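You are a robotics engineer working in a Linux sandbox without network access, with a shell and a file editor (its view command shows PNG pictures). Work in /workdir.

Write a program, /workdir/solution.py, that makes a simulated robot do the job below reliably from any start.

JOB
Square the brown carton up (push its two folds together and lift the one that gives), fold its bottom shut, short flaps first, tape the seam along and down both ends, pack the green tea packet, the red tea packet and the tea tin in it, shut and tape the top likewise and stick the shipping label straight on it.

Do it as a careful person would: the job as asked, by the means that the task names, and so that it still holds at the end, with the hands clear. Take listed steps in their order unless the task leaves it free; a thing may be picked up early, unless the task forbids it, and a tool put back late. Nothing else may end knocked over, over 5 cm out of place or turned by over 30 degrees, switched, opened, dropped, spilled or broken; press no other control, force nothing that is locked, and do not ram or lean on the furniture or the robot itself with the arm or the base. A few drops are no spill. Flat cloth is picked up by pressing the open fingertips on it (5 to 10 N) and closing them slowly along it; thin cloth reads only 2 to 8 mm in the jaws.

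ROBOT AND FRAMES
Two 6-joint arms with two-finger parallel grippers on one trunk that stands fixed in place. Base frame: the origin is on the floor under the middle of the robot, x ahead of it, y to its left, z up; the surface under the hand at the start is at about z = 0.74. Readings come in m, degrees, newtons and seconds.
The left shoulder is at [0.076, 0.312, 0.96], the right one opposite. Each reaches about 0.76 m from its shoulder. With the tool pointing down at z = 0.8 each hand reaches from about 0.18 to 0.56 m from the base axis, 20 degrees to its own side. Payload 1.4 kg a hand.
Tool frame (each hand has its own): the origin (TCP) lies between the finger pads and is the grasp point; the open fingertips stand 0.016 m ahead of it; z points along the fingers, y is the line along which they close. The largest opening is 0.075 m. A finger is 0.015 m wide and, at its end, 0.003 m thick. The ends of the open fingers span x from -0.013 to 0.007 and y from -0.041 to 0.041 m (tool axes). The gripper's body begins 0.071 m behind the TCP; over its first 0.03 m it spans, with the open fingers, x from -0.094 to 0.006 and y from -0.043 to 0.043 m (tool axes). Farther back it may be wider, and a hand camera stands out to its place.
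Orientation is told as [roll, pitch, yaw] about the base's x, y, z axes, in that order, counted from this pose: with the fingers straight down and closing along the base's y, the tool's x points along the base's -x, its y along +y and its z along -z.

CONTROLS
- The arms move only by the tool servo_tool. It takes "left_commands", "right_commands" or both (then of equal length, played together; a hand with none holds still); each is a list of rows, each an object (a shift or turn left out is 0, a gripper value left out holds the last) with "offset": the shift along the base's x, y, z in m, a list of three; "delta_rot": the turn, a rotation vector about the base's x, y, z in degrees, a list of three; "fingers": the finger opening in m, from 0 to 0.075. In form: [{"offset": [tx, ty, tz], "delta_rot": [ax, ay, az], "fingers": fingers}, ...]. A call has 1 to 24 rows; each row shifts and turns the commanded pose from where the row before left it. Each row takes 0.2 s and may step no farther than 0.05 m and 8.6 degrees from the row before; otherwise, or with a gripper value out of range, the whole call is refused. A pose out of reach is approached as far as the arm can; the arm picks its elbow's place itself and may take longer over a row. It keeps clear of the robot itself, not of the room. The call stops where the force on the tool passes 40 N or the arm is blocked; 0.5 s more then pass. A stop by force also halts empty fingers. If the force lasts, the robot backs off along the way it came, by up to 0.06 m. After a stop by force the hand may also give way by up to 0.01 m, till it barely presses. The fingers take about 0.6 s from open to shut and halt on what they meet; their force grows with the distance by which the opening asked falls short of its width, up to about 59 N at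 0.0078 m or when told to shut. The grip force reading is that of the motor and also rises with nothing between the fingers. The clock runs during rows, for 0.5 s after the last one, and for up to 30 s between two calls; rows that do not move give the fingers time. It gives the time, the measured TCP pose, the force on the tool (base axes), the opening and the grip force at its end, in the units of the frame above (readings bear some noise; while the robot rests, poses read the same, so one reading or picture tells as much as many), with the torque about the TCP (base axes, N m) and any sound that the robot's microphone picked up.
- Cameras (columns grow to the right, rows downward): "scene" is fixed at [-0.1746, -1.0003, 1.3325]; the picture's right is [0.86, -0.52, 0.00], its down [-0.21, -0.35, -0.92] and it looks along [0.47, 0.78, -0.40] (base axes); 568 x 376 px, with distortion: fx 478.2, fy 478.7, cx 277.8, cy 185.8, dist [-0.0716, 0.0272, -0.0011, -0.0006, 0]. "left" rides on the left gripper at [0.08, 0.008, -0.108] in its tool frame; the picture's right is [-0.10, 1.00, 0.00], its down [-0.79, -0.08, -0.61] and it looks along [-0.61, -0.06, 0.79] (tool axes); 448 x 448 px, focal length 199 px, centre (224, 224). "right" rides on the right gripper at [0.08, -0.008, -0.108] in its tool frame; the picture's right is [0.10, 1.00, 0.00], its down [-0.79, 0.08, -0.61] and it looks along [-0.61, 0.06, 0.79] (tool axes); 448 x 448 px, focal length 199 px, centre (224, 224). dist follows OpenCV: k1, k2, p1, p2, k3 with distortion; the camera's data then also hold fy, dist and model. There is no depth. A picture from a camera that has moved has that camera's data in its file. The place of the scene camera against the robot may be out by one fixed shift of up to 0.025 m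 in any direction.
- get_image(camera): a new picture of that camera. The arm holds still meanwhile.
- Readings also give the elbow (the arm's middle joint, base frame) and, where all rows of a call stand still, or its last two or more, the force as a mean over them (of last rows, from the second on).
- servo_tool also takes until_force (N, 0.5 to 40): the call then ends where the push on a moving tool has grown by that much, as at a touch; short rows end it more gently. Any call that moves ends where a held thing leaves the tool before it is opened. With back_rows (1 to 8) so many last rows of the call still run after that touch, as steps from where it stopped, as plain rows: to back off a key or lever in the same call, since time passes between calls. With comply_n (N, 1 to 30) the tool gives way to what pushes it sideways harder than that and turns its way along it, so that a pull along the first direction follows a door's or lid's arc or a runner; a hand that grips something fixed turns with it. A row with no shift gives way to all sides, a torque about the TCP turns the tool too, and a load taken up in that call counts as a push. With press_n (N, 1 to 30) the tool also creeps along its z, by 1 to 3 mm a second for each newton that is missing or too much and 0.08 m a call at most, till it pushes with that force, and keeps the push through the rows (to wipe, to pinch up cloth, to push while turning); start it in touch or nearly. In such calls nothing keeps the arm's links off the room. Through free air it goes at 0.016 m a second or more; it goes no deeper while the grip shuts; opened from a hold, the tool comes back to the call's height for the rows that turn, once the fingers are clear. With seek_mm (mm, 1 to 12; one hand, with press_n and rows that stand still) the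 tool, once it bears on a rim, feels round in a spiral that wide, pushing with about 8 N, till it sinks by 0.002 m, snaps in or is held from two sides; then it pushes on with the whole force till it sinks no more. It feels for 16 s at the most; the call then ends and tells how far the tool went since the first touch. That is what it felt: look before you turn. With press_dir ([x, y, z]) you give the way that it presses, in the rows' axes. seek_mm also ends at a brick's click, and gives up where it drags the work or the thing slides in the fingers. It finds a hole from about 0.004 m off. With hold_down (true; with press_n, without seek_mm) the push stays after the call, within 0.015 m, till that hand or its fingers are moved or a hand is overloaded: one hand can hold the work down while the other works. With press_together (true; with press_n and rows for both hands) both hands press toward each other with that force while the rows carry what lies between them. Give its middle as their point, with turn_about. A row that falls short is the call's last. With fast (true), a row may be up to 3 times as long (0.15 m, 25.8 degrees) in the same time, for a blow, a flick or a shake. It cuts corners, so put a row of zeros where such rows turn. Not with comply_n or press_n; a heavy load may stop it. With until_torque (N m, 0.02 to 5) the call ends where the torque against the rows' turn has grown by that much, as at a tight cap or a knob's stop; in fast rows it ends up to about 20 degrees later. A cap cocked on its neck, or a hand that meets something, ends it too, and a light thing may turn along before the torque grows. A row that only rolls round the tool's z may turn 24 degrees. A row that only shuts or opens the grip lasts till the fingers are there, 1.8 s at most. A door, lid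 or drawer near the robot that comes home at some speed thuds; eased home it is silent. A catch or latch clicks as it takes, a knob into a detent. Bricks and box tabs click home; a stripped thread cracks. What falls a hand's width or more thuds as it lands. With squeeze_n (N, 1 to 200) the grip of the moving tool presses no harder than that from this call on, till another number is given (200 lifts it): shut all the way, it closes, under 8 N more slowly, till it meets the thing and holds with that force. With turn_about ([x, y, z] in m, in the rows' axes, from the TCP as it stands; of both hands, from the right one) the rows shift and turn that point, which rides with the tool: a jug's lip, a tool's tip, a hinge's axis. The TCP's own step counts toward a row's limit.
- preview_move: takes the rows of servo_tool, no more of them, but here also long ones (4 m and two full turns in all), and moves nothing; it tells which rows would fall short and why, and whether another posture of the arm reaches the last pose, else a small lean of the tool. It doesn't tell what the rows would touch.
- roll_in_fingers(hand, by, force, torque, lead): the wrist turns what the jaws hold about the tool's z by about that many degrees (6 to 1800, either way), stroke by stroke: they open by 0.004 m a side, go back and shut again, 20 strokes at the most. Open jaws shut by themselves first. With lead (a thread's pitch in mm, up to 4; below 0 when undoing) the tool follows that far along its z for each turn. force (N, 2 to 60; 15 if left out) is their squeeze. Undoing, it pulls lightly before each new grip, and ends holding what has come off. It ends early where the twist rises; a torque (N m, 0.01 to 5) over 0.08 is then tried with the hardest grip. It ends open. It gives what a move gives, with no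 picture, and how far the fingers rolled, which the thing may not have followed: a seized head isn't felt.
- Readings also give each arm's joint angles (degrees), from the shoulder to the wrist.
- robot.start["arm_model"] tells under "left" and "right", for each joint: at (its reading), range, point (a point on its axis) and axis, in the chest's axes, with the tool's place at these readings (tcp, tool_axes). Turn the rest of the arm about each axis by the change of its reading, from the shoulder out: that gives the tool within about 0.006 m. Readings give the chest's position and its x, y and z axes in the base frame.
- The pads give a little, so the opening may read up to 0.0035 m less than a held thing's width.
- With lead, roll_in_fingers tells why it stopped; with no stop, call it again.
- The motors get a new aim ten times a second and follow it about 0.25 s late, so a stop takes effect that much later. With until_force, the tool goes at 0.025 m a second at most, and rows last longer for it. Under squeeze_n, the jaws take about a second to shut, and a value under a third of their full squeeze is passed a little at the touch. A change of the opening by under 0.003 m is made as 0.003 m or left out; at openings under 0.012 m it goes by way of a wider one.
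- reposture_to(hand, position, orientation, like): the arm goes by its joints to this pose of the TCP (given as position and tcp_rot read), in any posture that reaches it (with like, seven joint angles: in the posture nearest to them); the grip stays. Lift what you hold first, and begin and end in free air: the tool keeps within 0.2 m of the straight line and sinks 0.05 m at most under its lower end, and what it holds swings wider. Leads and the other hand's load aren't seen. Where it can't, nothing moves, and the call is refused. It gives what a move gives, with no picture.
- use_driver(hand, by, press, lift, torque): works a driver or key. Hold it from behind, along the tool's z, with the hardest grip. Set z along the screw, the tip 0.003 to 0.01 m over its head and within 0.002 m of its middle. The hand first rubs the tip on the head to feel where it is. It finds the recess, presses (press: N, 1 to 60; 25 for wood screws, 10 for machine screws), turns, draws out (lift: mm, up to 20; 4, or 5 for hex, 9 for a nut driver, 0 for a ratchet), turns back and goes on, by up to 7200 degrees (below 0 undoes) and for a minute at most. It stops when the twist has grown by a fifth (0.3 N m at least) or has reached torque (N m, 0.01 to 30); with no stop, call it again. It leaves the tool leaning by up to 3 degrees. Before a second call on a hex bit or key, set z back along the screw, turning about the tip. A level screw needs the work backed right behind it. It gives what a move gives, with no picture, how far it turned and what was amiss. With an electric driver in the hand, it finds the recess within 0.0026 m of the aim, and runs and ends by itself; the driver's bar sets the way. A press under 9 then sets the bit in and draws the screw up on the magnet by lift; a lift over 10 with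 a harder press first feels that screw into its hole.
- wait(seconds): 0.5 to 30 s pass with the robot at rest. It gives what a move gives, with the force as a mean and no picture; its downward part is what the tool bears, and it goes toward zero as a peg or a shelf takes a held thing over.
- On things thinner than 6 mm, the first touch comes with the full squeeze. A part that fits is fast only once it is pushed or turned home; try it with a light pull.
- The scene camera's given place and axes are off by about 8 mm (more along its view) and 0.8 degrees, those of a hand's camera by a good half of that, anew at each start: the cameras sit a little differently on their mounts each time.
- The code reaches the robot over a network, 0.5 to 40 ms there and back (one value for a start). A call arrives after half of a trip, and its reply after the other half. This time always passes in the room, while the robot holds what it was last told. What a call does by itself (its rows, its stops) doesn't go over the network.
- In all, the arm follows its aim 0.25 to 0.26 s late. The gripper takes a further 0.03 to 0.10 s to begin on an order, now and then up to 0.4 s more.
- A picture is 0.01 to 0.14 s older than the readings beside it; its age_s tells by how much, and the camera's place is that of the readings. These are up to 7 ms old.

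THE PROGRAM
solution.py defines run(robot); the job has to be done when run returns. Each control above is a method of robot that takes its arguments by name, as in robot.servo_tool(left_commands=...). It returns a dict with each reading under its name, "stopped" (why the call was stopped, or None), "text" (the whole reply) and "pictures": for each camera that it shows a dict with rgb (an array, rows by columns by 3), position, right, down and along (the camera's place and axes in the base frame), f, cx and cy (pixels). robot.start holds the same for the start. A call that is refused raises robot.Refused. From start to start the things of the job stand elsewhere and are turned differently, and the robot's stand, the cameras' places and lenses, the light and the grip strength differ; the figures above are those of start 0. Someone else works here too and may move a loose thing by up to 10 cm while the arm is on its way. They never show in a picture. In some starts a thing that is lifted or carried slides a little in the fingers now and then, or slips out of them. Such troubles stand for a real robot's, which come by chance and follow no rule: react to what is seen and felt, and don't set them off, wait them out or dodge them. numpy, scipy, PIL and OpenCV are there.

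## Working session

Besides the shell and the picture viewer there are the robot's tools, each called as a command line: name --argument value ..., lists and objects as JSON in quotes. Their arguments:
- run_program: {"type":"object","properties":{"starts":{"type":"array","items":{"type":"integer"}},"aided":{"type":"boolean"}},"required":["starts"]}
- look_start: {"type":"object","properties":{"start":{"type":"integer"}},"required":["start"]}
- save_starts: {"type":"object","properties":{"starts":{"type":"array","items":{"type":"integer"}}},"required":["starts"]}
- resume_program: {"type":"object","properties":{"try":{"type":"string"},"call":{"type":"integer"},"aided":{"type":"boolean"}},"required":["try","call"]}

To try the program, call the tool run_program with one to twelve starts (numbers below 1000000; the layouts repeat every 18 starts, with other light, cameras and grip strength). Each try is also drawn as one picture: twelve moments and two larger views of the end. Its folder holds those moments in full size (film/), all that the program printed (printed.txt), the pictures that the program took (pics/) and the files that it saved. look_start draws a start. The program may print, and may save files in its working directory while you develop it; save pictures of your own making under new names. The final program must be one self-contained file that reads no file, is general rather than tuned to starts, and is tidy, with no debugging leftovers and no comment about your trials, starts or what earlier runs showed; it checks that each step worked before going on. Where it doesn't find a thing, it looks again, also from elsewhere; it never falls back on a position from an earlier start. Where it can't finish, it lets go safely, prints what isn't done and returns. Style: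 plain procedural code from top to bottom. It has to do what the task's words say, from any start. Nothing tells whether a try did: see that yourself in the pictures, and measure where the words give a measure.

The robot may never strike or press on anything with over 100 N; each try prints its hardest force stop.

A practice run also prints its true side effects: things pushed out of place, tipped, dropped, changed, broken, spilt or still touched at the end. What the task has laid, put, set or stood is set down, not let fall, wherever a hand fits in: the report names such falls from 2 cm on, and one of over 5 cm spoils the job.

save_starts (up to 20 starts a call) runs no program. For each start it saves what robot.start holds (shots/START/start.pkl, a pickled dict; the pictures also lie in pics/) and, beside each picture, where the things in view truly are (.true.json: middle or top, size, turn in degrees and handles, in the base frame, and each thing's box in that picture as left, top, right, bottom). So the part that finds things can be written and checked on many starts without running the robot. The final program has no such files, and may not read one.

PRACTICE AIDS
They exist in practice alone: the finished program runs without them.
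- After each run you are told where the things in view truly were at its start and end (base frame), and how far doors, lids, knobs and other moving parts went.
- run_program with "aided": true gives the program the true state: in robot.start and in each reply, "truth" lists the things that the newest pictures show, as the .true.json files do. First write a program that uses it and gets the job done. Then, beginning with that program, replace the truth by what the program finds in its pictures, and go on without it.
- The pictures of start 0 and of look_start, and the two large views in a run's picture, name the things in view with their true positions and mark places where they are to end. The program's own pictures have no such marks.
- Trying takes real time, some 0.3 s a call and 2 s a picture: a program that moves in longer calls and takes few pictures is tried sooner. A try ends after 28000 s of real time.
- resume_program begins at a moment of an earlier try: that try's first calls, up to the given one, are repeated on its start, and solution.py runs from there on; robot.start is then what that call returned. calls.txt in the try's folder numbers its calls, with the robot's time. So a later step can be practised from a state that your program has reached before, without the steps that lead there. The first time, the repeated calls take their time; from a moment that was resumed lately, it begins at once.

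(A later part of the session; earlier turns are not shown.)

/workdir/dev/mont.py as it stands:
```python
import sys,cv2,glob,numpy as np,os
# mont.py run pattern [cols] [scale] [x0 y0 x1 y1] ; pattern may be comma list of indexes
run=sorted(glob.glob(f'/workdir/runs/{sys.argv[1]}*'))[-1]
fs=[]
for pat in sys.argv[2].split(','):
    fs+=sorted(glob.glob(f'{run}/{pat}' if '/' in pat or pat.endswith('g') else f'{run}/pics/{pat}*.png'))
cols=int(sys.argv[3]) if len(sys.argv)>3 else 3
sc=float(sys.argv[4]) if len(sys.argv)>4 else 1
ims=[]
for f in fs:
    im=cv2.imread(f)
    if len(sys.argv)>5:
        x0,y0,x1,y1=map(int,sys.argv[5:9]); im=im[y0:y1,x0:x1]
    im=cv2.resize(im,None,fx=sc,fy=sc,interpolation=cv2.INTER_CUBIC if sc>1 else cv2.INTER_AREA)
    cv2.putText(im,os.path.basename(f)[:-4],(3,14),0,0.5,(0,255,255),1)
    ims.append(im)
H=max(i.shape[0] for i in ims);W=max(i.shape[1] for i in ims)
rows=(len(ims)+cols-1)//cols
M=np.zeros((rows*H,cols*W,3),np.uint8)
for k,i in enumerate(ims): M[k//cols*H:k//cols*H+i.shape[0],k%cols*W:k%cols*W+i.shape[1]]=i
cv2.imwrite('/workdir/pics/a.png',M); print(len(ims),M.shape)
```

```bash
cd /workdir && python dev/mont.py 080_start112 '661,664,669,683,686,692,695,700,703,708,724,728' 4 0.75 && cat src/4_motion.py
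```

```text
12 (1008, 1344, 3)
# ---------------------------------------------------------------- moving

def between(rows, times):
    return np.array([np.interp(times, np.arange(len(rows)), column) for column in rows.T]).T


def send(paths, openings, options):
    """Makes one call out of the first rows of joint angles. Gives how many of them it got through, and what ended it early."""
    paths = {hand: np.vstack([S.sent[hand], path[:24]]) for hand, path in paths.items()}
    parts, commands = 1, {}
    for hand, path in paths.items():
        _, tcp, axes = arm(hand, path, NOMINAL)
        length = np.maximum(np.linalg.norm(np.diff(tcp, axis=0), axis=1) / 0.045, np.linalg.norm(turn_between(axes[:-1], axes[1:]), axis=1) / 8)
        parts = np.maximum(parts, np.ceil(length).astype(int))
    times = np.concatenate([k + np.linspace(0, 1, count + 1)[1:] for k, count in enumerate(parts)])[:24]
    rows = {hand: between(path, np.r_[0, times]) for hand, path in paths.items()}
    for hand in paths:
        _, tcp, axes = arm(hand, rows[hand], NOMINAL)
        commands[hand + "_commands"] = [{"offset": shift.tolist(), "delta_rot": twist.tolist()}
                                        for shift, twist in zip(np.diff(tcp, axis=0), turn_between(axes[:-1], axes[1:]))]
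        for row, time in zip(commands[hand + "_commands"], times):
            opening = openings[hand][int(np.ceil(time)) - 1]
            if opening is not None:
                row["fingers"] = S.opening[hand] = float(opening)
    S.reply = S.robot.servo_tool(**commands, **options)
    S.heard += str(S.reply.get("heard") or "")
    if S.reply["stopped"]:
        S.sent.update({hand: read_joints(hand) for hand in paths})
        row = re.search(r"row (\d+)", S.reply["stopped"])
        return int(np.r_[0, times][int(row[1]) - 1 if row else 0]), S.reply["stopped"]
    short = re.findall(r"(left|right) hand out of reach.*?row (\d+).*?short by ([\d.]+) m", S.reply["text"])
    last = int(short[0][1]) if short else len(times)  # a row that falls short ends the call
    S.sent.update({hand: rows[hand][last] for hand in paths})
    for hand, _, miss in short:
        length = np.linalg.norm(commands[hand + "_commands"][last - 1]["offset"]) + 1e-6
        S.sent[hand] = between(rows[hand], [last - min(float(miss) / length, 1)])[0]
    return int(times[last - 1]), "a row fell short" if short else None


def play(paths, openings, **options):
    """Sends the arms along rows of joint angles. Gives why they were stopped, or None."""
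    rows = {hand: [] for hand in paths}
    for hand, path in paths.items():
        for joints in path:
            S.trend[hand] = np.clip(S.trend[hand] + (joints - S.joints[hand]) / 0.8, -1, 1)
            S.joints[hand] = joints
            rows[hand].append(joints + FRICTION_LAG * S.trend[hand])
    done, hitches = 0, 0
    while done < len(path):
        count, stopped = send({hand: rows[hand][done:] for hand in paths}, {hand: openings[hand][done:] for hand in paths}, options)
        done, hitches = done + count, hitches + bool(stopped)
        check_grips()
        if stopped and (hitches > 4 or not re.search("held thing|fell short", stopped)):  # "held thing": fingers came off the carton
            for hand in paths:
                resume_from_reading(hand)
            return stopped
    return None


def check_grips():
    """Notes where the carried things are now. One that has slipped out lies below that place."""
    for hand, name in list(S.carried.items()):
        S.things[name] = state_of(*where(hand))
        if S.reply[hand + "_finger_gap"] < S.opening[hand] - 0.01:
            S.things[name][2:5] = GUN_HEIGHT if name == "tape gun" else BOARD_TOP, 0, 0
            forget_load(hand)
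            raise Trouble(f"the {name} slipped out of the fingers")


def forget_load(hand):
    S.carried.pop(hand, None)
    S.load[hand] = np.zeros((0, 4))


def resume_from_reading(hand):
    S.sent[hand] = S.joints[hand] = read_joints(hand)
    S.bias[hand], S.trend[hand], S.aim[hand] = np.zeros(6), np.zeros(6), Aim(*where(hand))


def loaded(hand, joints, forces):
    """The joint angles to ask for so that the working point bears with these forces."""
    points = tool_at(hand, joints[:, None] + 0.01 * np.eye(7, 6))[0]
    torques = np.einsum("njk,nk->nj", (points[:, :6] - points[:, 6:]) / np.radians(0.01), forces)
    return joints + np.degrees(torques / STIFFNESS)


def move(*moments, step=0.025, stoppable=False, **options):
    """Leads the hands in straight lines through the aims of the moments.

    A moment is a dict with an aim for each moving hand and, where that changes, the carton's state."""
    legs = {hand: [S.aim[hand]] + [moment[hand] for moment in moments] for hand in SIDES if hand in moments[0]}
    counts = 1
    for leg in legs.values():
        counts = np.maximum(counts, [int(max(np.linalg.norm(b.point - a.point) / step, np.linalg.norm(b.force - a.force) / 3,
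                                             np.linalg.norm(turn_between(a.axes, b.axes)) / min(7, 400 * step)) + 0.99)
                                     for a, b in zip(leg, leg[1:])])
    rows, openings = {}, {}
    for hand, leg in legs.items():
        points, axes, forces, openings[hand] = [], [], [], []
        for a, b, count in zip(leg, leg[1:], counts):
            share = np.linspace(0, 1, count + 1)[1:, None]
            points.append(a.point + share * (b.point - a.point))
            axes.append(turn(share * turn_between(a.axes, b.axes)) @ a.axes)
            forces.append(a.force + share * (b.force - a.force))
            openings[hand] += [b.opening] * count
        joints, spare = joints_for(hand, np.vstack(points), np.vstack(axes))
        if spare.min() < -2:
            raise Trouble(f"the {hand} hand cannot reach")
        rows[hand] = np.clip(loaded(hand, joints, np.vstack(forces)) + S.bias[hand], LOWEST - 5 * np.eye(6)[2], HIGHEST)
    S.aim.update({hand: leg[-1]._replace(opening=None) for hand, leg in legs.items()})
    S.push.update({hand: leg[-1].force for hand, leg in legs.items()})
    stopped = play(rows, openings, **options)
    if "carton" in moments[-1]:
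        S.things["carton"] = moments[-1]["carton"].copy()
    if stopped and not stoppable:
        raise Trouble(f"the arm was stopped: {stopped}")
    return stopped


def use(hand, point=FINGERTIP, frame=EYE):
    """Makes another point and other axes of the tool the ones that aims refer to."""
    old_point, old_frame = S.tool[hand]
    axes = S.aim[hand].axes @ old_frame.T
    S.aim[hand] = S.aim[hand]._replace(point=S.aim[hand].point + axes @ (point - old_point), axes=axes @ frame)
    S.tool[hand] = point, frame


def shifted(hand, shift, force=0 * Z, opening=None):
    return Aim(S.aim[hand].point + shift, S.aim[hand].axes, force, opening)


def withdraw(hands, length):
    """Draws hands back along their fingers, and toward the robot where they would not reach."""
    moment = {}
    for hand in hands:
        point, axes = S.aim[hand][:2]
        ends = point - length * axes @ S.tool[hand][1][2] + np.linspace(0, 0.6, 7)[:, None] * length * unit((FEET[hand] - point) * [1, 1, 0])
        moment[hand] = Aim(ends[np.argmax(np.minimum(joints_for(hand, ends, np.array([axes] * 7))[1], 3))], axes)
    move(moment)


def trim(hands, gain=0.8, bearing=None):
    """Corrects for how far the hands are off their aims, but not in a direction where they bear."""
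    for hand in hands:
        point, axes = S.aim[hand][:2]
        if bearing is not None:
            point = point + bearing * ((where(hand)[0] - point) @ bearing)
        S.bias[hand] = np.clip(S.bias[hand] + gain * (joints_for(hand, point, axes)[0] - read_joints(hand)), -6, 6)


def lag(hand):
    return np.linalg.norm(where(hand)[0] - S.aim[hand].point)


def settle(*hands):
    """Brings hands that are in free air onto their aims."""
    for _ in range(3):
        if max(map(lag, hands)) < 0.0015:
            break
        trim(hands)
        move({hand: S.aim[hand] for hand in hands})


def creep(hand, aim, stride=0.02, near_enough=0):
    """Leads a hand straight to its aim in short strides, and gives up where something is in the way."""
    start, way = S.aim[hand], aim.point - S.aim[hand].point
    count = int(np.linalg.norm(way) / stride) + 1
    for share in np.arange(1, count + 1) / count:
        axes = turn(share * turn_between(start.axes, aim.axes)) @ start.axes
        move({hand: Aim(start.point + share * way, axes, aim.force * (share == 1))}, step=0.01)
        point = where(hand)[0]
        if lag(hand) > 0.006 and (aim.point - point) @ unit(way) < near_enough:
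            return
        if (S.aim[hand].point - point) @ unit(way) > 0.012 or lag(hand) > 0.025:
            raise Trouble(f"something is in the {hand} hand's way")
        trim([hand], 0.7, unit(way))


def grip(hand, opening, **options):
    """Opens or shuts the fingers and gives the gap that they reach."""
    play({hand: [S.joints[hand]] * 4}, {hand: [opening] * 4}, **options)
    return S.reply[hand + "_finger_gap"]


def wait(seconds):
    parts = int(np.ceil(seconds / 30))
    for _ in range(parts):
        S.reply = S.robot.wait(seconds=seconds / parts)


def room(without=()):
    """What the arms keep clear of: the table, what stands behind the work, and the things."""
    lean = turn(20 * Y)
    back = Solid(np.array([S.far, 0, TABLE]) + 0.5 * lean[:, 0], lean, (0.5, 2, 2))
    return [box((0, -2, 0), (2, 2, TABLE)), back] + S.unknown + ROBOT_BODY[1:] + all_solids(list(without) + list(S.carried.values()))


def freedom(hand, joints, solids, opening=None):
    """How far an arm at these joint angles is from the solids and from the other arm."""
    balls = arm_balls(hand, joints, opening)
    plinth = clearance(balls[..., :-LINK_BALLS, :], ROBOT_BODY[:1]).min(-1)
    return np.minimum(np.minimum(clearance(balls, solids).min(-1), plinth), arms_gap(balls, arm_balls(OTHER[hand], read_joints(OTHER[hand]))))


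def route(hand, goal, opening):
    """A short smooth way in joint angles that keeps clear of everything, or None."""
    start, solids, random = read_joints(hand), room(), np.random.default_rng(0)
    opening = max(opening or 0, S.opening[hand])
    share = np.linspace(0, 1, 33)[:, None]
    blend = np.hstack([(1 - share) ** 3, 3 * share * (1 - share) ** 2, 3 * share ** 2 * (1 - share), share ** 3])
    ends = freedom(hand, np.array([start, goal]), solids, opening) - 0.004
    needed = np.minimum(0.03, np.minimum(ends[0] + 0.2 * share[:, 0] ** 1.5, ends[1] + 0.2 * (1 - share[:, 0]) ** 1.5))
    controls = np.linspace(start, goal, 4)[None]
    for attempt in range(30):
        ways = blend @ controls
        lack = np.maximum(needed - freedom(hand, ways, solids, opening), 0).sum(1)
        lack += np.maximum(np.maximum(LOWEST - ways, ways - HIGHEST).max((1, 2)) - 2, 0) / 100
        best = np.argmin(lack * 1e4 + np.linalg.norm(np.diff(ways, axis=1), axis=2).sum(1))
        if lack[best] == 0:
            return ways[best]
        controls = controls[best] + random.normal(size=(24, 4, 6)) * [[0], [1], [1], [0]] * random.uniform(0, 25, (24, 1, 1))
        controls[0] = np.linalg.lstsq(blend, ways[best], rcond=None)[0]
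    return None


def travel(moment):
    """Takes the hands through free air to their aims, one after the other."""
    aims = {hand: moment[hand] for hand in SIDES if hand in moment}
    waiting = dict(aims)
    for k, hand in enumerate(list(aims) * 3):
        if hand not in waiting:
            continue
        other, (goal, spare) = OTHER[hand], joints_for(hand, *aims[hand][:2])
        if spare < -2:
            raise Trouble(f"the {hand} hand cannot reach")
        taken = arms_gap(arm_balls(hand, goal, aims[hand].opening), arm_balls(other, read_joints(other))) < 0.002
        way = None if taken else route(hand, goal, aims[hand].opening)
        if way is not None:
            follow(hand, way, waiting.pop(hand).opening)
        elif (k > 0 or other not in aims) and not S.push[other].any():
            park(other)
            waiting |= {other: aims[other]} if other in aims else {}
    if waiting:
        raise Trouble("no free way for the arm")


def follow(hand, way, opening=None):
    speed = 5 if hand in S.carried else 7
    length = np.r_[0, np.cumsum(np.abs(np.diff(way, axis=0)).max(1) + 1e-6)]
    marks = length[-1] * (1 - np.cos(np.linspace(0, np.pi, int(1.3 * length[-1] / speed) + 3)[1:])) / 2
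    rows = between(way, np.interp(marks, length, np.arange(len(way))))
    S.bias[hand], S.aim[hand] = np.zeros(6), Aim(*tool_at(hand, way[-1]))
    stopped = play({hand: rows}, {hand: [opening] * len(rows)})
    if not stopped and lag(hand) > 0.012 and S.carried.get(hand) != "tape gun":
        S.sent[hand] = S.joints[hand] = read_joints(hand)  # a row that fell short has shifted the commanded pose
        stopped = play({hand: np.linspace(S.joints[hand], way[-1], 4)[1:]}, {hand: [None] * 3})
    if stopped:
        raise Trouble(f"the arm was stopped: {stopped}")


def park(hand):
    """Draws an arm back to its own side."""
    way = route(hand, np.array([SIDES[hand] * 15, -25, 105, 60, 90, 0]), None)
    if way is None:
        raise Trouble("no free way for the arm")
    follow(hand, way)


def adapt(moments, leeway, tools=None, without=()):
    """Turns the hands about their fingertips as little as reach and room ask for, through all moments.

    `leeway` gives for each hand the turns (in its axes) that cost 1 each. Gives the cost and the tools."""
    tools = {hand: S.tool[hand] if hand in S.carried else (FINGERTIP, EYE) for hand in leeway} | (tools or {})
    solids = room(["carton", *without]) + ROBOT_BODY[:1]
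    cartons = [solids_of("carton", moment.get("carton")) for moment in moments]
    columns = np.cumsum([0] + [len(turns) for turns in leeway.values()])

    def tool_for(hand, shares):
        twist = np.broadcast_to(EYE, (len(shares), 3, 3))
        for share, vector in zip(shares.T, leeway[hand]):
            twist = turn(-share[:, None] * vector) @ twist
        return FINGERTIP + twist @ (tools[hand][0] - FINGERTIP), twist @ tools[hand][1]

    def cost(trials):
        total, balls = (trials ** 2).sum(1), {}
        for hand, first, last in zip(leeway, columns, columns[1:]):
            point, frame = tool_for(hand, trials[:, first:last])
            opening = S.opening[hand]
            for k, moment in enumerate(moments):
                if hand in moment:
                    opening = opening if moment[hand].opening is None else moment[hand].opening
                    axes = moment[hand].axes @ np.swapaxes(frame, 1, 2)
                    joints, spare = solve(hand, moment[hand].point - apply(axes, point), axes)
                    balls[hand, k] = arm_balls(hand, joints, opening)
                    gap = clearance(balls[hand, k][:, TIP_BALLS:HAND_BALLS], cartons[k] + solids).min(1)
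                    gap = np.minimum(gap, clearance(balls[hand, k][:, -LINK_BALLS:], cartons[k] + solids[:-1]).min(1) - 0.01)
                    gap = np.minimum(gap, clearance(balls[hand, k][:, 2:TIP_BALLS], solids[1:]).min(1) + 0.006)
                    if (OTHER[hand], k) in balls:
                        gap = np.minimum(gap, arms_gap(balls[hand, k], balls[OTHER[hand], k]) + 0.002)
                    total += (np.maximum(8 - spare, 0) / 2) ** 2 + (np.maximum(0.008 - gap, 0) / 0.003) ** 2
        return total

    random, best = np.random.default_rng(0), np.zeros((1, columns[-1]))
    for scale in (1, 1, 0.7, 0.5, 0.35, 0.25, 0.15, 0.1):
        if not columns[-1] or cost(best[:1])[0] < 0.3:
            break
        spread = scale * random.normal(size=(120, columns[-1])) * (random.random((120, columns[-1])) < 0.7)
        trials = np.vstack([best, best[random.integers(len(best), size=120)] + spread])
        best = trials[np.argsort(cost(trials))[:5]]
    return cost(best[:1])[0], {hand: tuple(part[0] for part in tool_for(hand, best[:1, first:last]))
                               for hand, first, last in zip(leeway, columns, columns[1:])}


def turn_hands(moments, leeway, tools=None, without=()):
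    for hand, tool in adapt(moments, leeway, tools, without)[1].items():
        use(hand, *tool)


def face(hand, target, distance, near=None, slant=Z):
    """Takes a hand's camera to where it sees the target from about a slant, with joint angles near the given ones."""
    random, near = np.random.default_rng(0), read_joints(hand) if near is None else near
    tilt, toward, roll, stretch = random.uniform([0, -180, -180, 0.75], [65, 180, 180, 1.25], (12000, 4)).T
    sight = pointing(tilt, toward, roll)
    axes, aslant = sight @ turn(7 * Y), np.degrees(np.arccos(-sight[:, :, 2] @ unit(slant)))
    joints, spare = solve(hand, target - apply(axes, S.mount[hand][0] + (distance * stretch)[:, None] * unit(Z - 0.12 * X)), axes)
    cost = (((joints - near) / [30, 40, 40, 40, 40, 50]) ** 2).sum(1) + ((stretch - 1) / 0.15) ** 2 + 1000 * (spare < 5)
    cost += (aslant / (40 if slant is Z else 12)) ** 4
    best = np.argsort(cost)[:300]
    cost = cost[best] + 1000 * np.maximum(0.04 - freedom(hand, joints[best], room()), 0)
    travel({hand: Aim(*tool_at(hand, joints[best[cost.argmin()]]))})


def glance(hand, target, distance, near=None):
    face(hand, target, distance, near)
    wait(0.5)
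    return snap(hand)


def back_off():
    """Takes the hands out of touch: first against the way they pushed, then up."""
    for step in ("sideways", "up", "up"):
        paths = {}
        for hand in SIDES:
            resume_from_reading(hand)
            if step == "sideways":
                ways = [-0.015 * unit(S.push[hand] * [1, 1, 0] + 1e-6 * Z)]
            else:
                ways = [0.05 * unit(Z * rise - reading(hand)[1][:, 2]) for rise in (20, 1, 0.2)]
            if freedom(hand, S.joints[hand], room()) < 0.03 and (step == "up" or S.push[hand][:2].any()):
                joints, spare = joints_for(hand, S.aim[hand].point + ways, np.array([S.aim[hand].axes] * len(ways)))
                best = np.argmax(np.minimum(freedom(hand, joints, room()), 0) + np.minimum(spare, 0) - 0.01 * np.arange(len(ways)))
                paths[hand] = np.linspace(S.joints[hand], np.clip(joints[best], LOWEST, HIGHEST), 6)[1:]
        if paths:
            play(paths, {hand: [None] * 5 for hand in paths})
    for hand in SIDES:
        resume_from_reading(hand)
        S.push[hand] = 0 * Z
```

View /workdir/pics/a.png

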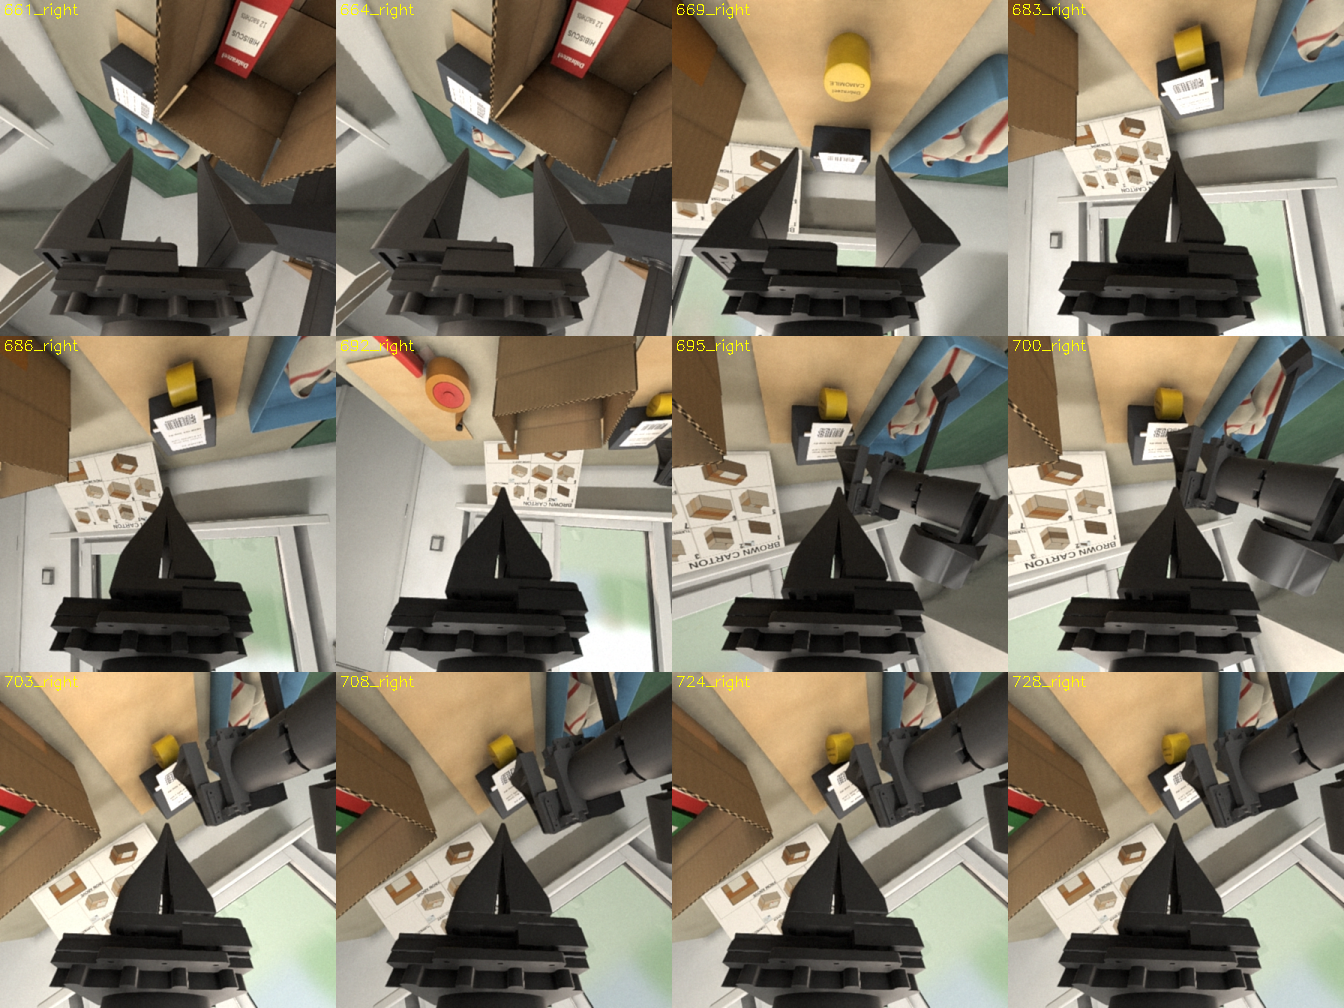

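```bash
cd /workdir && python - <<'E'
import cv2,glob,numpy as np
ims=[]
for s in (108,109,110,114,117,119,120,122,123,124,125):
    f=sorted(glob.glob(f'runs/080_start{s}/film/*.png'))[-1]
    im=cv2.imread(f); print(s,f,im.shape)
    h,w=im.shape[:2]
    im=im[int(h*.3):int(h*.95),int(w*.35):w]
    im=cv2.resize(im,(440,300),interpolation=cv2.INTER_CUBIC)
    cv2.putText(im,str(s),(3,14),0,0.5,(0,255,255),1); ims.append(im)
ims.append(0*ims[0])
cv2.imwrite('pics/a.png',np.vstack([np.hstack(ims[i:i+3]) for i in range(0,12,3)]))
E
```

```text
108 runs/080_start108/film/11_1338s.png (400, 640, 3)
109 runs/080_start109/film/11_1274s.png (400, 640, 3)
110 runs/080_start110/film/11_1375s.png (400, 640, 3)
114 runs/080_start114/film/11_1333s.png (400, 640, 3)
117 runs/080_start117/film/11_1415s.png (400, 640, 3)
119 runs/080_start119/film/11_1411s.png (400, 640, 3)
120 runs/080_start120/film/11_1360s.png (400, 640, 3)
122 runs/080_start122/film/11_1383s.png (400, 640, 3)
123 runs/080_start123/film/11_1379s.png (400, 640, 3)
124 runs/080_start124/film/11_1333s.png (400, 640, 3)
125 runs/080_start125/film/11_1347s.png (400, 640, 3)
```

View /workdir/pics/a.png

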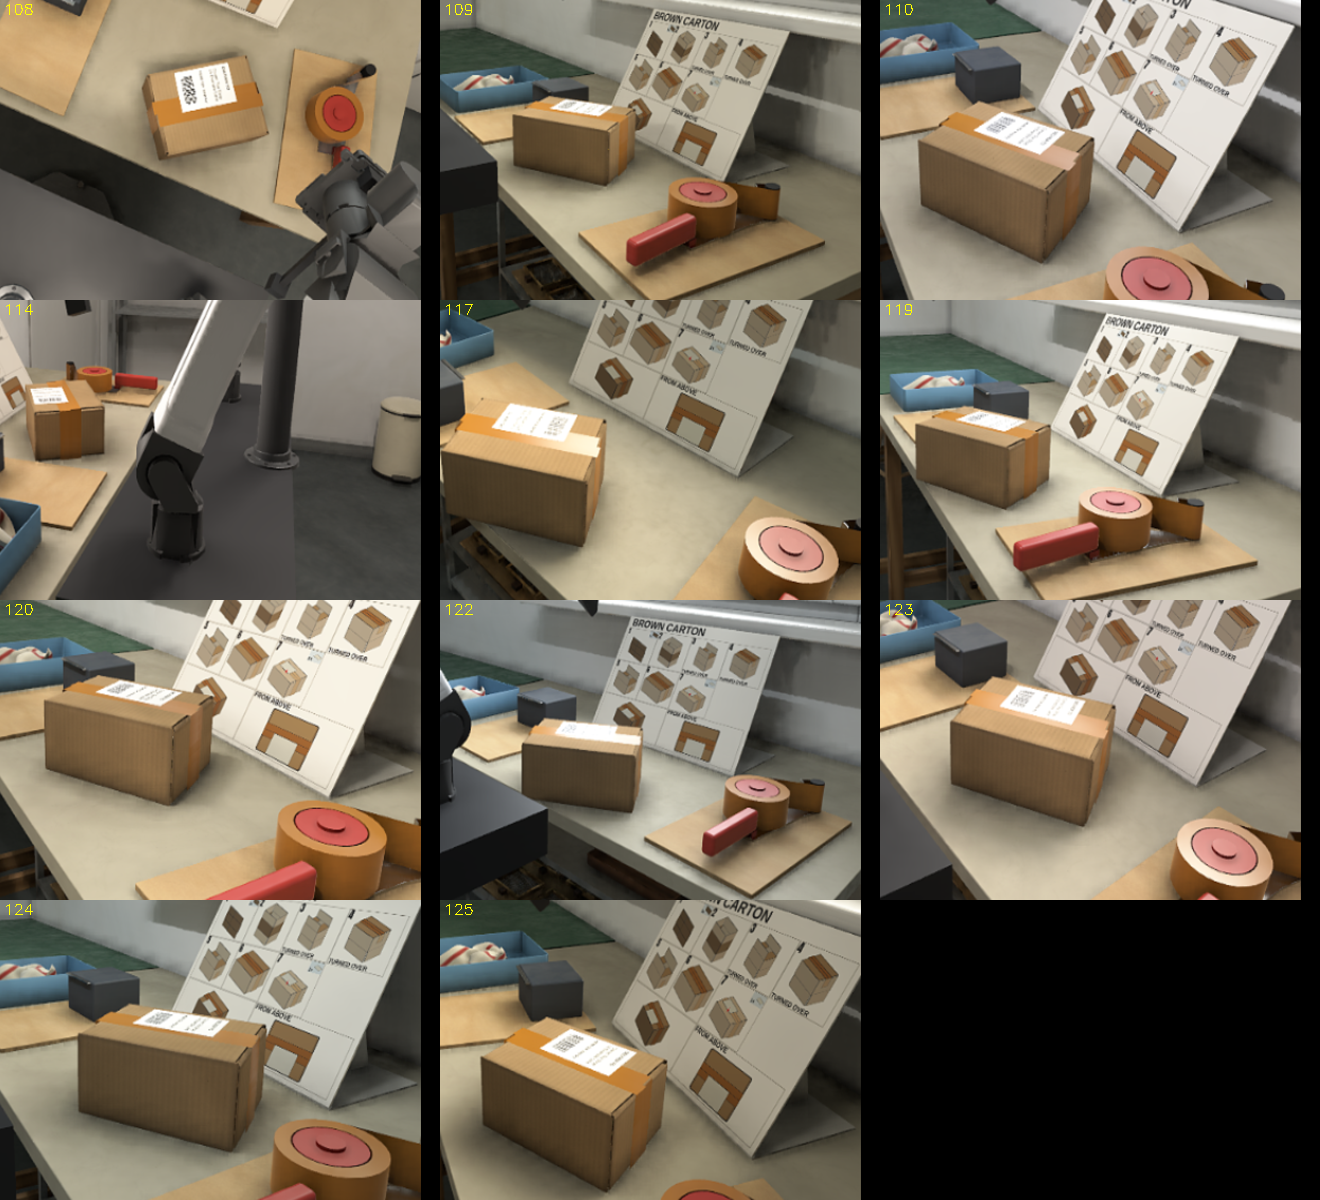

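```bash
cd /workdir && cat src/2_things.py
```

```text
# ---------------------------------------------------------------- the things

# A thing's state begins with its place and its roll, pitch and yaw. The carton's goes on with
# the angle between its walls and with the angles of its flaps (0 is open, 90 is shut).
ROLL, YAW, WALLS = 3, 5, 6
BOTTOM, TOP = np.arange(7, 11), np.arange(11, 15)  # two long flaps, then two short ones
LENGTH, WIDTH, LONG_HINGE, SHORT_HINGE, FLAP, CARD = 0.21, 0.15, 0.0505, 0.047, 0.075, 0.0033
BOARD_TOP = TABLE + 0.008
GUN_HEIGHT = BOARD_TOP + 0.029
ITEMS = ("green tea packet", "red tea packet", "tea tin")
GRIPPED = {"green tea packet": 0.051, "red tea packet": 0.051, "tea tin": 0.049, "tape gun": 0.021, "label": 0}  # the fingers' gap


def disc(x, y, low, high, radius, colour):
    return Solid(np.array([x, y, (low + high) / 2]), EYE, (radius, radius, (high - low) / 2), colour, True)


SHAPES = {
    "green tea packet": [box((-0.0475, -0.026, 0), (0.0475, 0.026, 0.04), "green")],
    "red tea packet": [box((-0.0475, -0.026, 0), (0.0475, 0.026, 0.04), "red")],
    "tea tin": [disc(0, 0, 0, 0.041, 0.025, "yellow")],
    "feeder": [box((-0.023, -0.059, 0), (0.084, 0.059, 0.0735), "black"), box((-0.057, -0.038, 0.0735), (0.057, 0.038, 0.0755), "white")],
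    "label": [box((-0.057, -0.038, -0.0005), (0.057, 0.038, 0.0005), "white")],
    "tea board": [box((-0.165, -0.11, 0), (0.165, 0.11, 0.008), "card")],
    "gun board": [box((-0.165, -0.1, 0), (0.165, 0.1, 0.008), "card")],
    "tape gun": [box((-0.29, 0.0255, -0.019), (-0.166, 0.0465, 0.0155), "red"),  # the handle; the roller is the origin
                 disc(-0.1055, 0.0608, -0.022, 0.0245, 0.0536, "tape"),
                 disc(-0.1055, 0.0608, 0.021, 0.0259, 0.0368, "red"),
                 disc(0, 0, -0.024, 0.025, 0.012, None)],
}
ROBOT_BODY = [box((-0.07, -0.4, 0.76), (0.17, 0.4, 0.852)), box((-0.06, -0.03, 0.852), (0, 0.03, 1.5))]


def carton_plates(state):
    """Each wall followed by its bottom and top flap: front, back, left, right."""
    short, outward = swing(-X, Y, state[WALLS]), swing(Y, X, state[WALLS])
    walls = [(-WIDTH / 2 * short, X, -Y, LENGTH, LONG_HINGE), (WIDTH / 2 * short, X, Y, LENGTH, LONG_HINGE),
             (LENGTH / 2 * X, short, outward, WIDTH, SHORT_HINGE), (-LENGTH / 2 * X, short, -outward, WIDTH, SHORT_HINGE)]
    plates = []
    for (middle, along, out, length, hinge), bottom, top in zip(walls, state[BOTTOM], state[TOP]):
        middle = middle + CARD / 2 * out
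        plates.append(Solid(middle, np.array([along, out, Z]).T, (length / 2, CARD / 2, hinge), "card"))
        for up, angle in ((-Z, bottom), (Z, top)):
            reach = swing(up, -out, angle)
            plates.append(Solid(middle + hinge * up + FLAP / 2 * reach, np.array([along, swing(out, up, angle), reach]).T,
                                (length / 2 - 0.003, CARD / 2, FLAP / 2), "card"))
    return plates


def axes_of(state):
    return turn(state[YAW] * Z) @ turn(state[4] * Y) @ turn(state[ROLL] * X)


def state_of(point, axes):
    return np.r_[point, Rotation.from_matrix(axes).as_euler("xyz", degrees=True)]


def solids_of(name, state=None):
    state = S.things[name] if state is None else state
    axes = axes_of(state)
    shape = carton_plates(state) if name == "carton" else SHAPES[name]
    return [s._replace(centre=state[:3] + axes @ s.centre, axes=axes @ s.axes) for s in shape]


def resting(name, state):
    """The state raised or lowered till the thing stands on the table."""
    state = state.copy()
    state[2] += TABLE - corners(solids_of(name, state))[:, 2].min()
    return state


def all_solids(without=()):
    return [s for name in S.things if name not in without for s in solids_of(name)]


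@lru_cache(None)
def rim(half, is_round):
    """Points on the edges of a box or a disc, each with the edge's direction."""
    if is_round:
        angles = np.linspace(0, 360, int(half[0] * 700), endpoint=False)[:, None]
        return np.vstack([np.hstack([half[0] * swing(X, Y, angles) + up * half[2] * Z, swing(Y, -X, angles)]) for up in (-1, 1)])
    rows = []
    for axis in range(3):
        count = int(half[axis] / 0.005)
        for first, second in ((-1, -1), (-1, 1), (1, -1), (1, 1)):
            rows += [np.r_[np.roll([(2 * k + 1) / count - 1, first, second], axis) * half, EYE[axis]] for k in range(count)]
    return np.array(rows)


def outline(solids):
    rims = [rim(s.half, s.round) for s in solids]
    return (np.vstack([s.centre + r[:, :3] @ s.axes.T for s, r in zip(solids, rims)]),
            np.vstack([r[:, 3:] @ s.axes.T for s, r in zip(solids, rims)]))


def hidden(eye, points, solids):
    """Which points lie behind or in one of the solids."""
    covered = np.zeros(len(points), bool)
    for s in solids:
        start, ray, half = (eye - s.centre) @ s.axes, (points - eye) @ s.axes + 1e-12, np.array(s.half) - 0.0004
        first, second = (-half - start) / ray, (half - start) / ray
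        enter, leave = np.minimum(first, second), np.maximum(first, second)
        if s.round:
            square = (ray[:, :2] ** 2).sum(1)
            nearest = -ray[:, :2] @ start[:2] / square
            chord = np.sqrt(np.maximum(nearest ** 2 - (start[:2] @ start[:2] - half[0] ** 2) / square, 0))
            enter[:, 0], leave[:, 0] = nearest - chord, nearest + chord
        covered |= enter.max(1) < np.minimum(leave.min(1), 1)
    return covered
```

```bash
cd /workdir && cat src/5_survey.py; grep -n "^def " src/3_vision.py src/8a_tape.py src/6_square.py src/7_fold.py | cut -c1-150
```

```text
# ---------------------------------------------------------------- the first look round

def begin(robot):
    S.robot, S.reply, S.heard, S.mount, S.taped, S.slots = robot, robot.start, "", {}, False, []
    S.calibration, S.things, S.carried, S.taken_from, S.gun_shift = np.zeros(40), {}, {}, {}, np.zeros(6)
    S.far, S.unknown = 0.56, [box((0.17, -2, 0), (2, 2, TABLE + 0.13))]
    S.tool = {hand: (FINGERTIP, EYE) for hand in SIDES}
    S.load = {hand: np.zeros((0, 4)) for hand in SIDES}
    S.opening, S.push = dict.fromkeys(SIDES, OPEN), dict.fromkeys(SIDES, 0 * Z)
    S.sent, S.joints, S.bias, S.trend, S.aim = {}, {}, {}, {}, {}
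    for hand in SIDES:
        resume_from_reading(hand)
        make_view(hand, robot.start["pictures"][hand])


# For each hand: the y of the spot to look at, and the joint angles to look from.
TOUR = {"right": [(-0.55, (-35, -15, 95, 65, 90, 0)), (-0.5, (5, 0, 90, 70, 60, 60)), (-0.3, (-20, -10, 100, 60, 110, -50)),
                  (-0.2, (30, 10, 80, 70, 70, 90)), (-0.1, (15, -15, 100, 55, 100, 0)), (-0.1, (40, 15, 85, 65, 80, -80))],
        "left": [(0.1, (0, -10, 95, 65, 70, 0)), (0.0, (-35, 10, 85, 65, 100, 80)), (0.0, (-15, 15, 80, 70, 70, -70)),
                 (-0.15, (-60, 0, 95, 55, 115, -20)), (-0.2, (-45, 25, 70, 60, 90, 40))]}


def tour():
    views = [snap(camera) for camera in ("scene", *SIDES)]
    for hand, stops in TOUR.items():
        park(OTHER[hand])
        for y, near in stops:
            views.append(glance(hand, np.array([0.44, y, TABLE]), 0.42, np.array(near)))
            if len(views) == 4:
                views.append(snap("scene"))
    park("left")
    return views + [snap("scene")]


def doubt_of(name, place, twist):
    """How far off a thing that stands on the table may be."""
    doubt = np.zeros(len(S.things[name]))
    doubt[[0, 1, YAW]] = place, place, twist * (name != "tea tin")
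    return doubt


def discover(name, views):
    """Looks for a thing where it was found before and all over the table. Gives how well the pictures bear it out."""
    tried = [(search(views, name, 0.012, 6), S.things[name])] if name in S.things else []
    if name == "carton":
        S.things[name] = np.r_[0.47, -0.2, TABLE + 0.006, 90, 0, 90, 2, np.zeros(8)]
    else:
        S.things[name] = np.array([0.47, -0.2, GUN_HEIGHT if name == "tape gun" else BOARD_TOP, 0, 0, 0])
    search(views, name, np.array([0.3, 0.55]), {"carton": 45, "tea tin": 0, "tape gun": 180, "feeder": 180}.get(name, 90))
    score, S.things[name] = max(tried + [(search(views, name, 0.012, 6), S.things[name])], key=lambda pair: pair[0])
    return score / len(views)


def recognise(views):
    """Finds the things in the pictures and calibrates the arms and the cameras by them."""
    S.calibration, S.information, S.things = np.zeros(40), np.diag(CALIBRATION_DOUBT ** -2), {}
    for view in views:
        place_camera(view)
    for hand in SIDES:
        calibrate_mount(hand, [view for view in views if view.camera == hand])
    unlearned = S.calibration.copy(), S.information.copy()
    scores = {name: discover(name, [view for view in views if view.camera == "scene"]) for name in ("carton", "feeder") + ITEMS}
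    S.things = {name: S.things[name] for name in scores if scores[name] >= min(0.8, max(scores.values()) - 0.15)}
    for slack in (0.015, 0.004, 0):
        for view in views:
            align(view, slack)
        S.calibration, S.information = unlearned
        found, _ = fit(views, {name: doubt_of(name, 0.05, 10) for name in S.things}, (6, 5, 4, 3, 3, 2), learn=True)
        if not slack:
            return found
        for view in views:
            view.error = np.zeros(6)
            place_camera(view)
        for name in ("carton", "feeder", "tape gun") + ITEMS:
            discover(name, views)
        for board, name, offset in (("tea board", "feeder", [-0.07, 0, 0]), ("gun board", "tape gun", [-0.14, 0.048, 0])):
            state = S.things[name]
            S.things[board] = np.r_[(state[:3] + axes_of(state) @ offset)[:2], TABLE, state[3:]]
            search(views, board, 0.045, 12)


def lay_out():
    """Notes the free stretch of the table between the two boards, and the place to work at."""
    tea, gun = corners(solids_of("tea board")), corners(solids_of("gun board"))
    S.near, S.far = min(tea[:, 0].min(), gun[:, 0].min()), max(tea[:, 0].max(), gun[:, 0].max()) + 0.015
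    S.right_end, S.left_end = gun[:, 1].max(), tea[:, 1].min()
    S.unknown = [box((S.near - 0.02, tea[:, 1].max() + 0.045, 0), (2, 2, TABLE + 0.065))]
    S.spot = np.array([max(min(0.42, S.far - 0.2), S.near + 0.075), S.left_end - 0.145, 0])
    S.taping_spot = np.minimum(S.spot, [1, max(-0.235, S.right_end + 0.17), 0])
    S.packing_spot = np.minimum(S.spot, [1, max(-0.285 + 0.65 * (S.spot[0] - 0.42), S.left_end - 0.25), 0])


def survey():
    found = recognise(tour())
    if min(found.values()) < 0.37:
        S.calibration, S.things = np.zeros(40), {}
        raise Trouble(f"the {min(found, key=found.get)} was not found")
    lay_out()


# ---------------------------------------------------------------- looking again

def best_state(views, name, states, parts):
    """The state at which the pictures bear these parts of a thing out best."""
    others, scores = all_solids([name]) + ROBOT_BODY, []
    for state in states:
        solids = solids_of(name, state)
        blockers = others + [solid for k, solid in enumerate(solids) if k not in parts]
        scores.append(sum(evidence(view, features(view, [solids[k] for k in parts], blockers), state[:3], np.zeros((1, 6)), 3)[0]
                          for view in views))
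    return states[int(np.argmax(scores))].copy()


def locate(views, name):
    """Finds a thing where it was thought to be, or farther off if it fits clearly better there."""
    before = S.things[name].copy()
    search(views, name, 0.13, 45 * (name != "tea tin"))
    far_score, far_state = search(views, name, 0.01, 4 * (name != "tea tin")), S.things[name]
    S.things[name] = before
    if search(views, name, 0.015, 5 * (name != "tea tin")) < far_score - 0.15:
        S.things[name] = far_state


def likeliest(views, name, guesses, reach):
    """The states that the pictures bear out best within a reach of some guesses, the best one first."""
    tried = []
    for guess in guesses:
        S.things[name] = guess.copy()
        tried.append((search(views, name, np.array(reach), 15 * (name != "tea tin")), S.things[name]))
    tried.sort(key=lambda pair: -pair[0])
    return [state for score, state in tried[:4] if score > tried[0][0] - 0.25]


def refine(views, name, state, flaps, far=True):
    """Fits a thing to the pictures, the carton with some of its flaps.

    Gives the share of its edges that was found, the doubt that is left, and its state."""
    doubt, S.things[name] = doubt_of(name, 0.01, 3), state.copy()
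    if far:
        locate(views, name)
    for flap in flaps:
        states = np.repeat([S.things[name]], 30, 0)
        states[:, flap] = np.linspace(-45, 100, 30)
        S.things[name] = best_state(views, name, states, [3 * ((flap - BOTTOM[0]) % 4) + 1 + (flap >= TOP[0])])
        doubt[flap] = 5
    doubt[2] = 0.002
    if name == "carton":
        doubt[WALLS] = 5
    found, unsure = fit(views, landmarks() | {name: doubt})
    if name == "carton":
        S.things[name] = resting(name, S.things[name])
    return found[name], unsure[name][:2].max(), S.things[name].copy()


def skewed(walls, share=0):
    """The carton's state at another angle of its walls. Its long walls take a share of the change."""
    state = S.things["carton"].copy()
    state[YAW] += share * (walls - state[WALLS]) * np.cos(np.radians(state[ROLL]))
    state[WALLS] = walls
    return resting("carton", state)


def measure(views, name, guesses, flaps):
    """Finds the state of a thing at which most of its edges are seen. Tells how unsure its place stays."""
    before = S.things[name].copy()
    fits = [refine(views, name, likeliest(views, name, guesses, (0.05, 0.09))[0] if guesses else before, flaps)]
    if np.linalg.norm(S.things[name][:2] - before[:2]) > 0.04 or (guesses and fits[0][0] < 0.42):
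        # A thing that is half hidden may seem to fit elsewhere, or in another shape.
        fits += [refine(views, name, state, flaps, False) for state in likeliest(views, name, guesses or [before], (0.012, 0.035))]
    found, unsure, state = max(fits, key=lambda result: result[0])
    S.things[name] = state.copy()
    if name == "carton" and found < 0.42 and state[WALLS] > 45 and state[BOTTOM[0]] < 75:
        # Without tape the carton is easily skewed.
        guesses = [state] + [skewed(walls, 0.6) for walls in range(35, 105, 7)]
        fits.append(refine(views, name, likeliest(views, name, guesses, (0.05, 0.09))[0], flaps))
    found, unsure, S.things[name] = max(fits, key=lambda result: result[0])
    return unsure if found > 0.3 else np.inf


def landmarks():
    return {name: doubt_of(name, 0.0007, 0.3) for name in S.things if name not in S.carried.values()}


def measure_grip(views, hand):
    """Fits a carried thing to the pictures, and notes how it lies in the fingers."""
    name = S.carried[hand]
    state, (_, tcp, tool) = S.things[name], arm(hand, read_joints(hand))
    shown = [(view, features(view, solids_of(name), all_solids([name]))) for view in views]
    spread = np.array([0.005, 0.002, 0.005, 2, 6, 2]) * np.kron(np.eye(2), tool)

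    def score(moves, blur):
        unlikely = (np.linalg.solve(spread, moves.T) ** 2).sum(0)
        return sum(evidence(view, feature, tcp, moves, blur) for view, feature in shown) - 0.01 * unlikely

    slip = anneal(score, np.random.default_rng(0).normal(size=(1500, 6)) @ spread.T, np.array([0.001] * 3 + [0.5] * 3))[0]
    S.things[name] = state_of(tcp + slip[:3] + turn(slip[3:]) @ (state[:3] - tcp), turn(slip[3:]) @ axes_of(state))
    found, _ = fit(views, landmarks() | {name: np.array([0.004] * 3 + [1.5] * 3)})
    if found[name] > 0.3:
        use(hand, (S.things[name][:3] - tcp) @ tool, tool.T @ axes_of(S.things[name]))
    S.things[name] = state_of(*where(hand))


def look(name, guesses=(), flaps=(), within=0.002):
    """Finds a thing again, if need be from elsewhere. Tells whether it and the hands stayed put."""
    before, points = S.things[name].copy(), corners(solids_of(name))
    wait(0.5)
    S.views = [snap(camera) for camera in ("scene", *SIDES) if camera == "scene" or camera in S.carried or in_field(camera, points)]
    if measure(S.views, name, guesses, flaps) < within:
        for hand in S.carried:
            if S.carried[hand] == "tape gun":
                measure_grip(S.views, hand)
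        return np.linalg.norm(S.things[name][:2] - before[:2]) < 0.015 and abs(S.things[name][YAW] - before[YAW]) < 8
    for hand in sorted(set(SIDES) - set(S.carried), key=lambda hand: np.linalg.norm(FEET[hand] - before[:3])):
        S.things[name] = before.copy()
        S.views.append(glance(hand, points.mean(0), 0.35))
        if measure(S.views, name, guesses, flaps) < 1.5 * within:
            return False
    S.things[name] = before
    raise Trouble(f"the {name} was not found")


def approach(plan, leeway, name="carton", tools=None, within=0.002):
    """Takes the hands to the first moment of a plan, and plans anew by a last look from there."""
    for attempt in range(4):
        moments = plan()
        turn_hands(moments, leeway, tools, [name] if name in GRIPPED else [])
        travel(moments[0])
        if look(name, within=within * (1 + attempt)):
            return plan()
    raise Trouble(f"the {name} does not stay where it is")


src/3_vision.py:3:def camera_pose(view, calibration):
src/3_vision.py:12:def place_camera(view):
src/3_vision.py:18:def camera_slopes(view):
src/3_vision.py:28:def project(view, points):
src/3_vision.py:40:def pixel(image, places, *layer):
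src/3_vision.py:46:def mask_robot(view):
src/3_vision.py:67:def make_view(camera, picture):
src/3_vision.py:84:def snap(camera):
src/3_vision.py:88:def in_field(hand, points):
src/3_vision.py:95:def ramp(value, low, high):
src/3_vision.py:99:def colour_map(view, colour):
src/3_vision.py:117:def edge_map(view, blur):
src/3_vision.py:128:def normals(view, points, directions):
src/3_vision.py:133:def edge_steps(view, places, normal, reach):
src/3_vision.py:142:def match_edges(view, points, directions, reach):
src/3_vision.py:155:def in_sight(view, points, solids):
src/3_vision.py:163:def features(view, solids, blockers, most=120):
src/3_vision.py:176:def evidence(view, feature, pivot, moves, blur):
src/3_vision.py:190:def anneal(score, moves, fine):
src/3_vision.py:200:def search(views, name, reach, twist):
src/3_vision.py:213:def align(view, slack=0):
src/3_vision.py:230:def fit(views, doubts, reaches=(4, 3, 3, 2, 2), learn=False):
src/3_vision.py:294:def calibrate_mount(hand, views):
src/8a_tape.py:3:def gripping(tip, axes):
src/8a_tape.py:8:def over(state, rise=0, opening=None, press=0):
src/8a_tape.py:12:def hold(hand, name, squeeze, sag=0):
src/8a_tape.py:27:def let_go(hand, opening, state):
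src/8a_tape.py:34:def take(hand, name, tool, leeway, squeeze, yaw=0, goals=()):
src/8a_tape.py:50:def set_down(hand, state):
src/8a_tape.py:70:def gun_change(angle, pull):
src/8a_tape.py:77:def shift_gun(change):
src/8a_tape.py:87:def fetch_gun():
src/8a_tape.py:105:def lay_gun_as_it_was():
src/8a_tape.py:111:def rolling(place, height, tilt, push=0, press=0):
src/8a_tape.py:118:def straddling(rise, press=0):
src/8a_tape.py:124:def pinning(rise, press=0):
src/8a_tape.py:141:def roll_tape(way, bearing):
src/8a_tape.py:150:def feel_end_wall(leeway):
src/8a_tape.py:158:def roll_over_edge():
src/8a_tape.py:168:def tape_seam():
src/8a_tape.py:221:def taped_share(points, aside):
src/8a_tape.py:234:def check_seam():
src/8a_tape.py:248:def seal():
src/6_square.py:7:def carton_axes():
src/6_square.py:12:def placed(point, yaw, roll=None):
src/6_square.py:19:def lying(walls, slide=0):
src/6_square.py:27:def drag_flat(goal):
src/6_square.py:50:def stopping(walls, push, slide=0, lift=0):
src/6_square.py:60:def push_at(walls):
src/6_square.py:64:def squeezing(walls, push, drop):
src/6_square.py:72:def cradling(walls, push, slide=0, lift=0):
src/6_square.py:81:def beside_folds(moment):
src/6_square.py:89:def come_down(plan, leeway):
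src/6_square.py:104:def break_open():
src/6_square.py:123:def crease():
src/6_square.py:168:def look_at_walls():
src/6_square.py:172:def open_a_little():
src/6_square.py:188:def square_up():
src/7_fold.py:3:def pinching(state, hold, gap, push, lean, rise=0):
src/7_fold.py:12:def carrying(goal, hold, push):
src/7_fold.py:33:def carry(goal, hold, push):
src/7_fold.py:49:def turn_over(roll, place, yaw):
src/7_fold.py:66:def astride(state, rise, opening=None):
src/7_fold.py:74:def straighten():
src/7_fold.py:97:def bring(place, yaw):
src/7_fold.py:111:def upper_flaps():
src/7_fold.py:116:def with_flaps(flaps, angle):
src/7_fold.py:122:def fold(plan, leeway, bearing=None):
src/7_fold.py:143:def check_flaps(folded, flaps, expected, least):
src/7_fold.py:149:def on_short_flaps(angle, reach, gap=0, push=0):
src/7_fold.py:160:def fold_short_flaps():
src/7_fold.py:172:def spanning(ahead, rise, push=0):
src/7_fold.py:178:def on_edge(hand, angle, rise=0, back=0):
src/7_fold.py:190:def fold_long_flaps():
```

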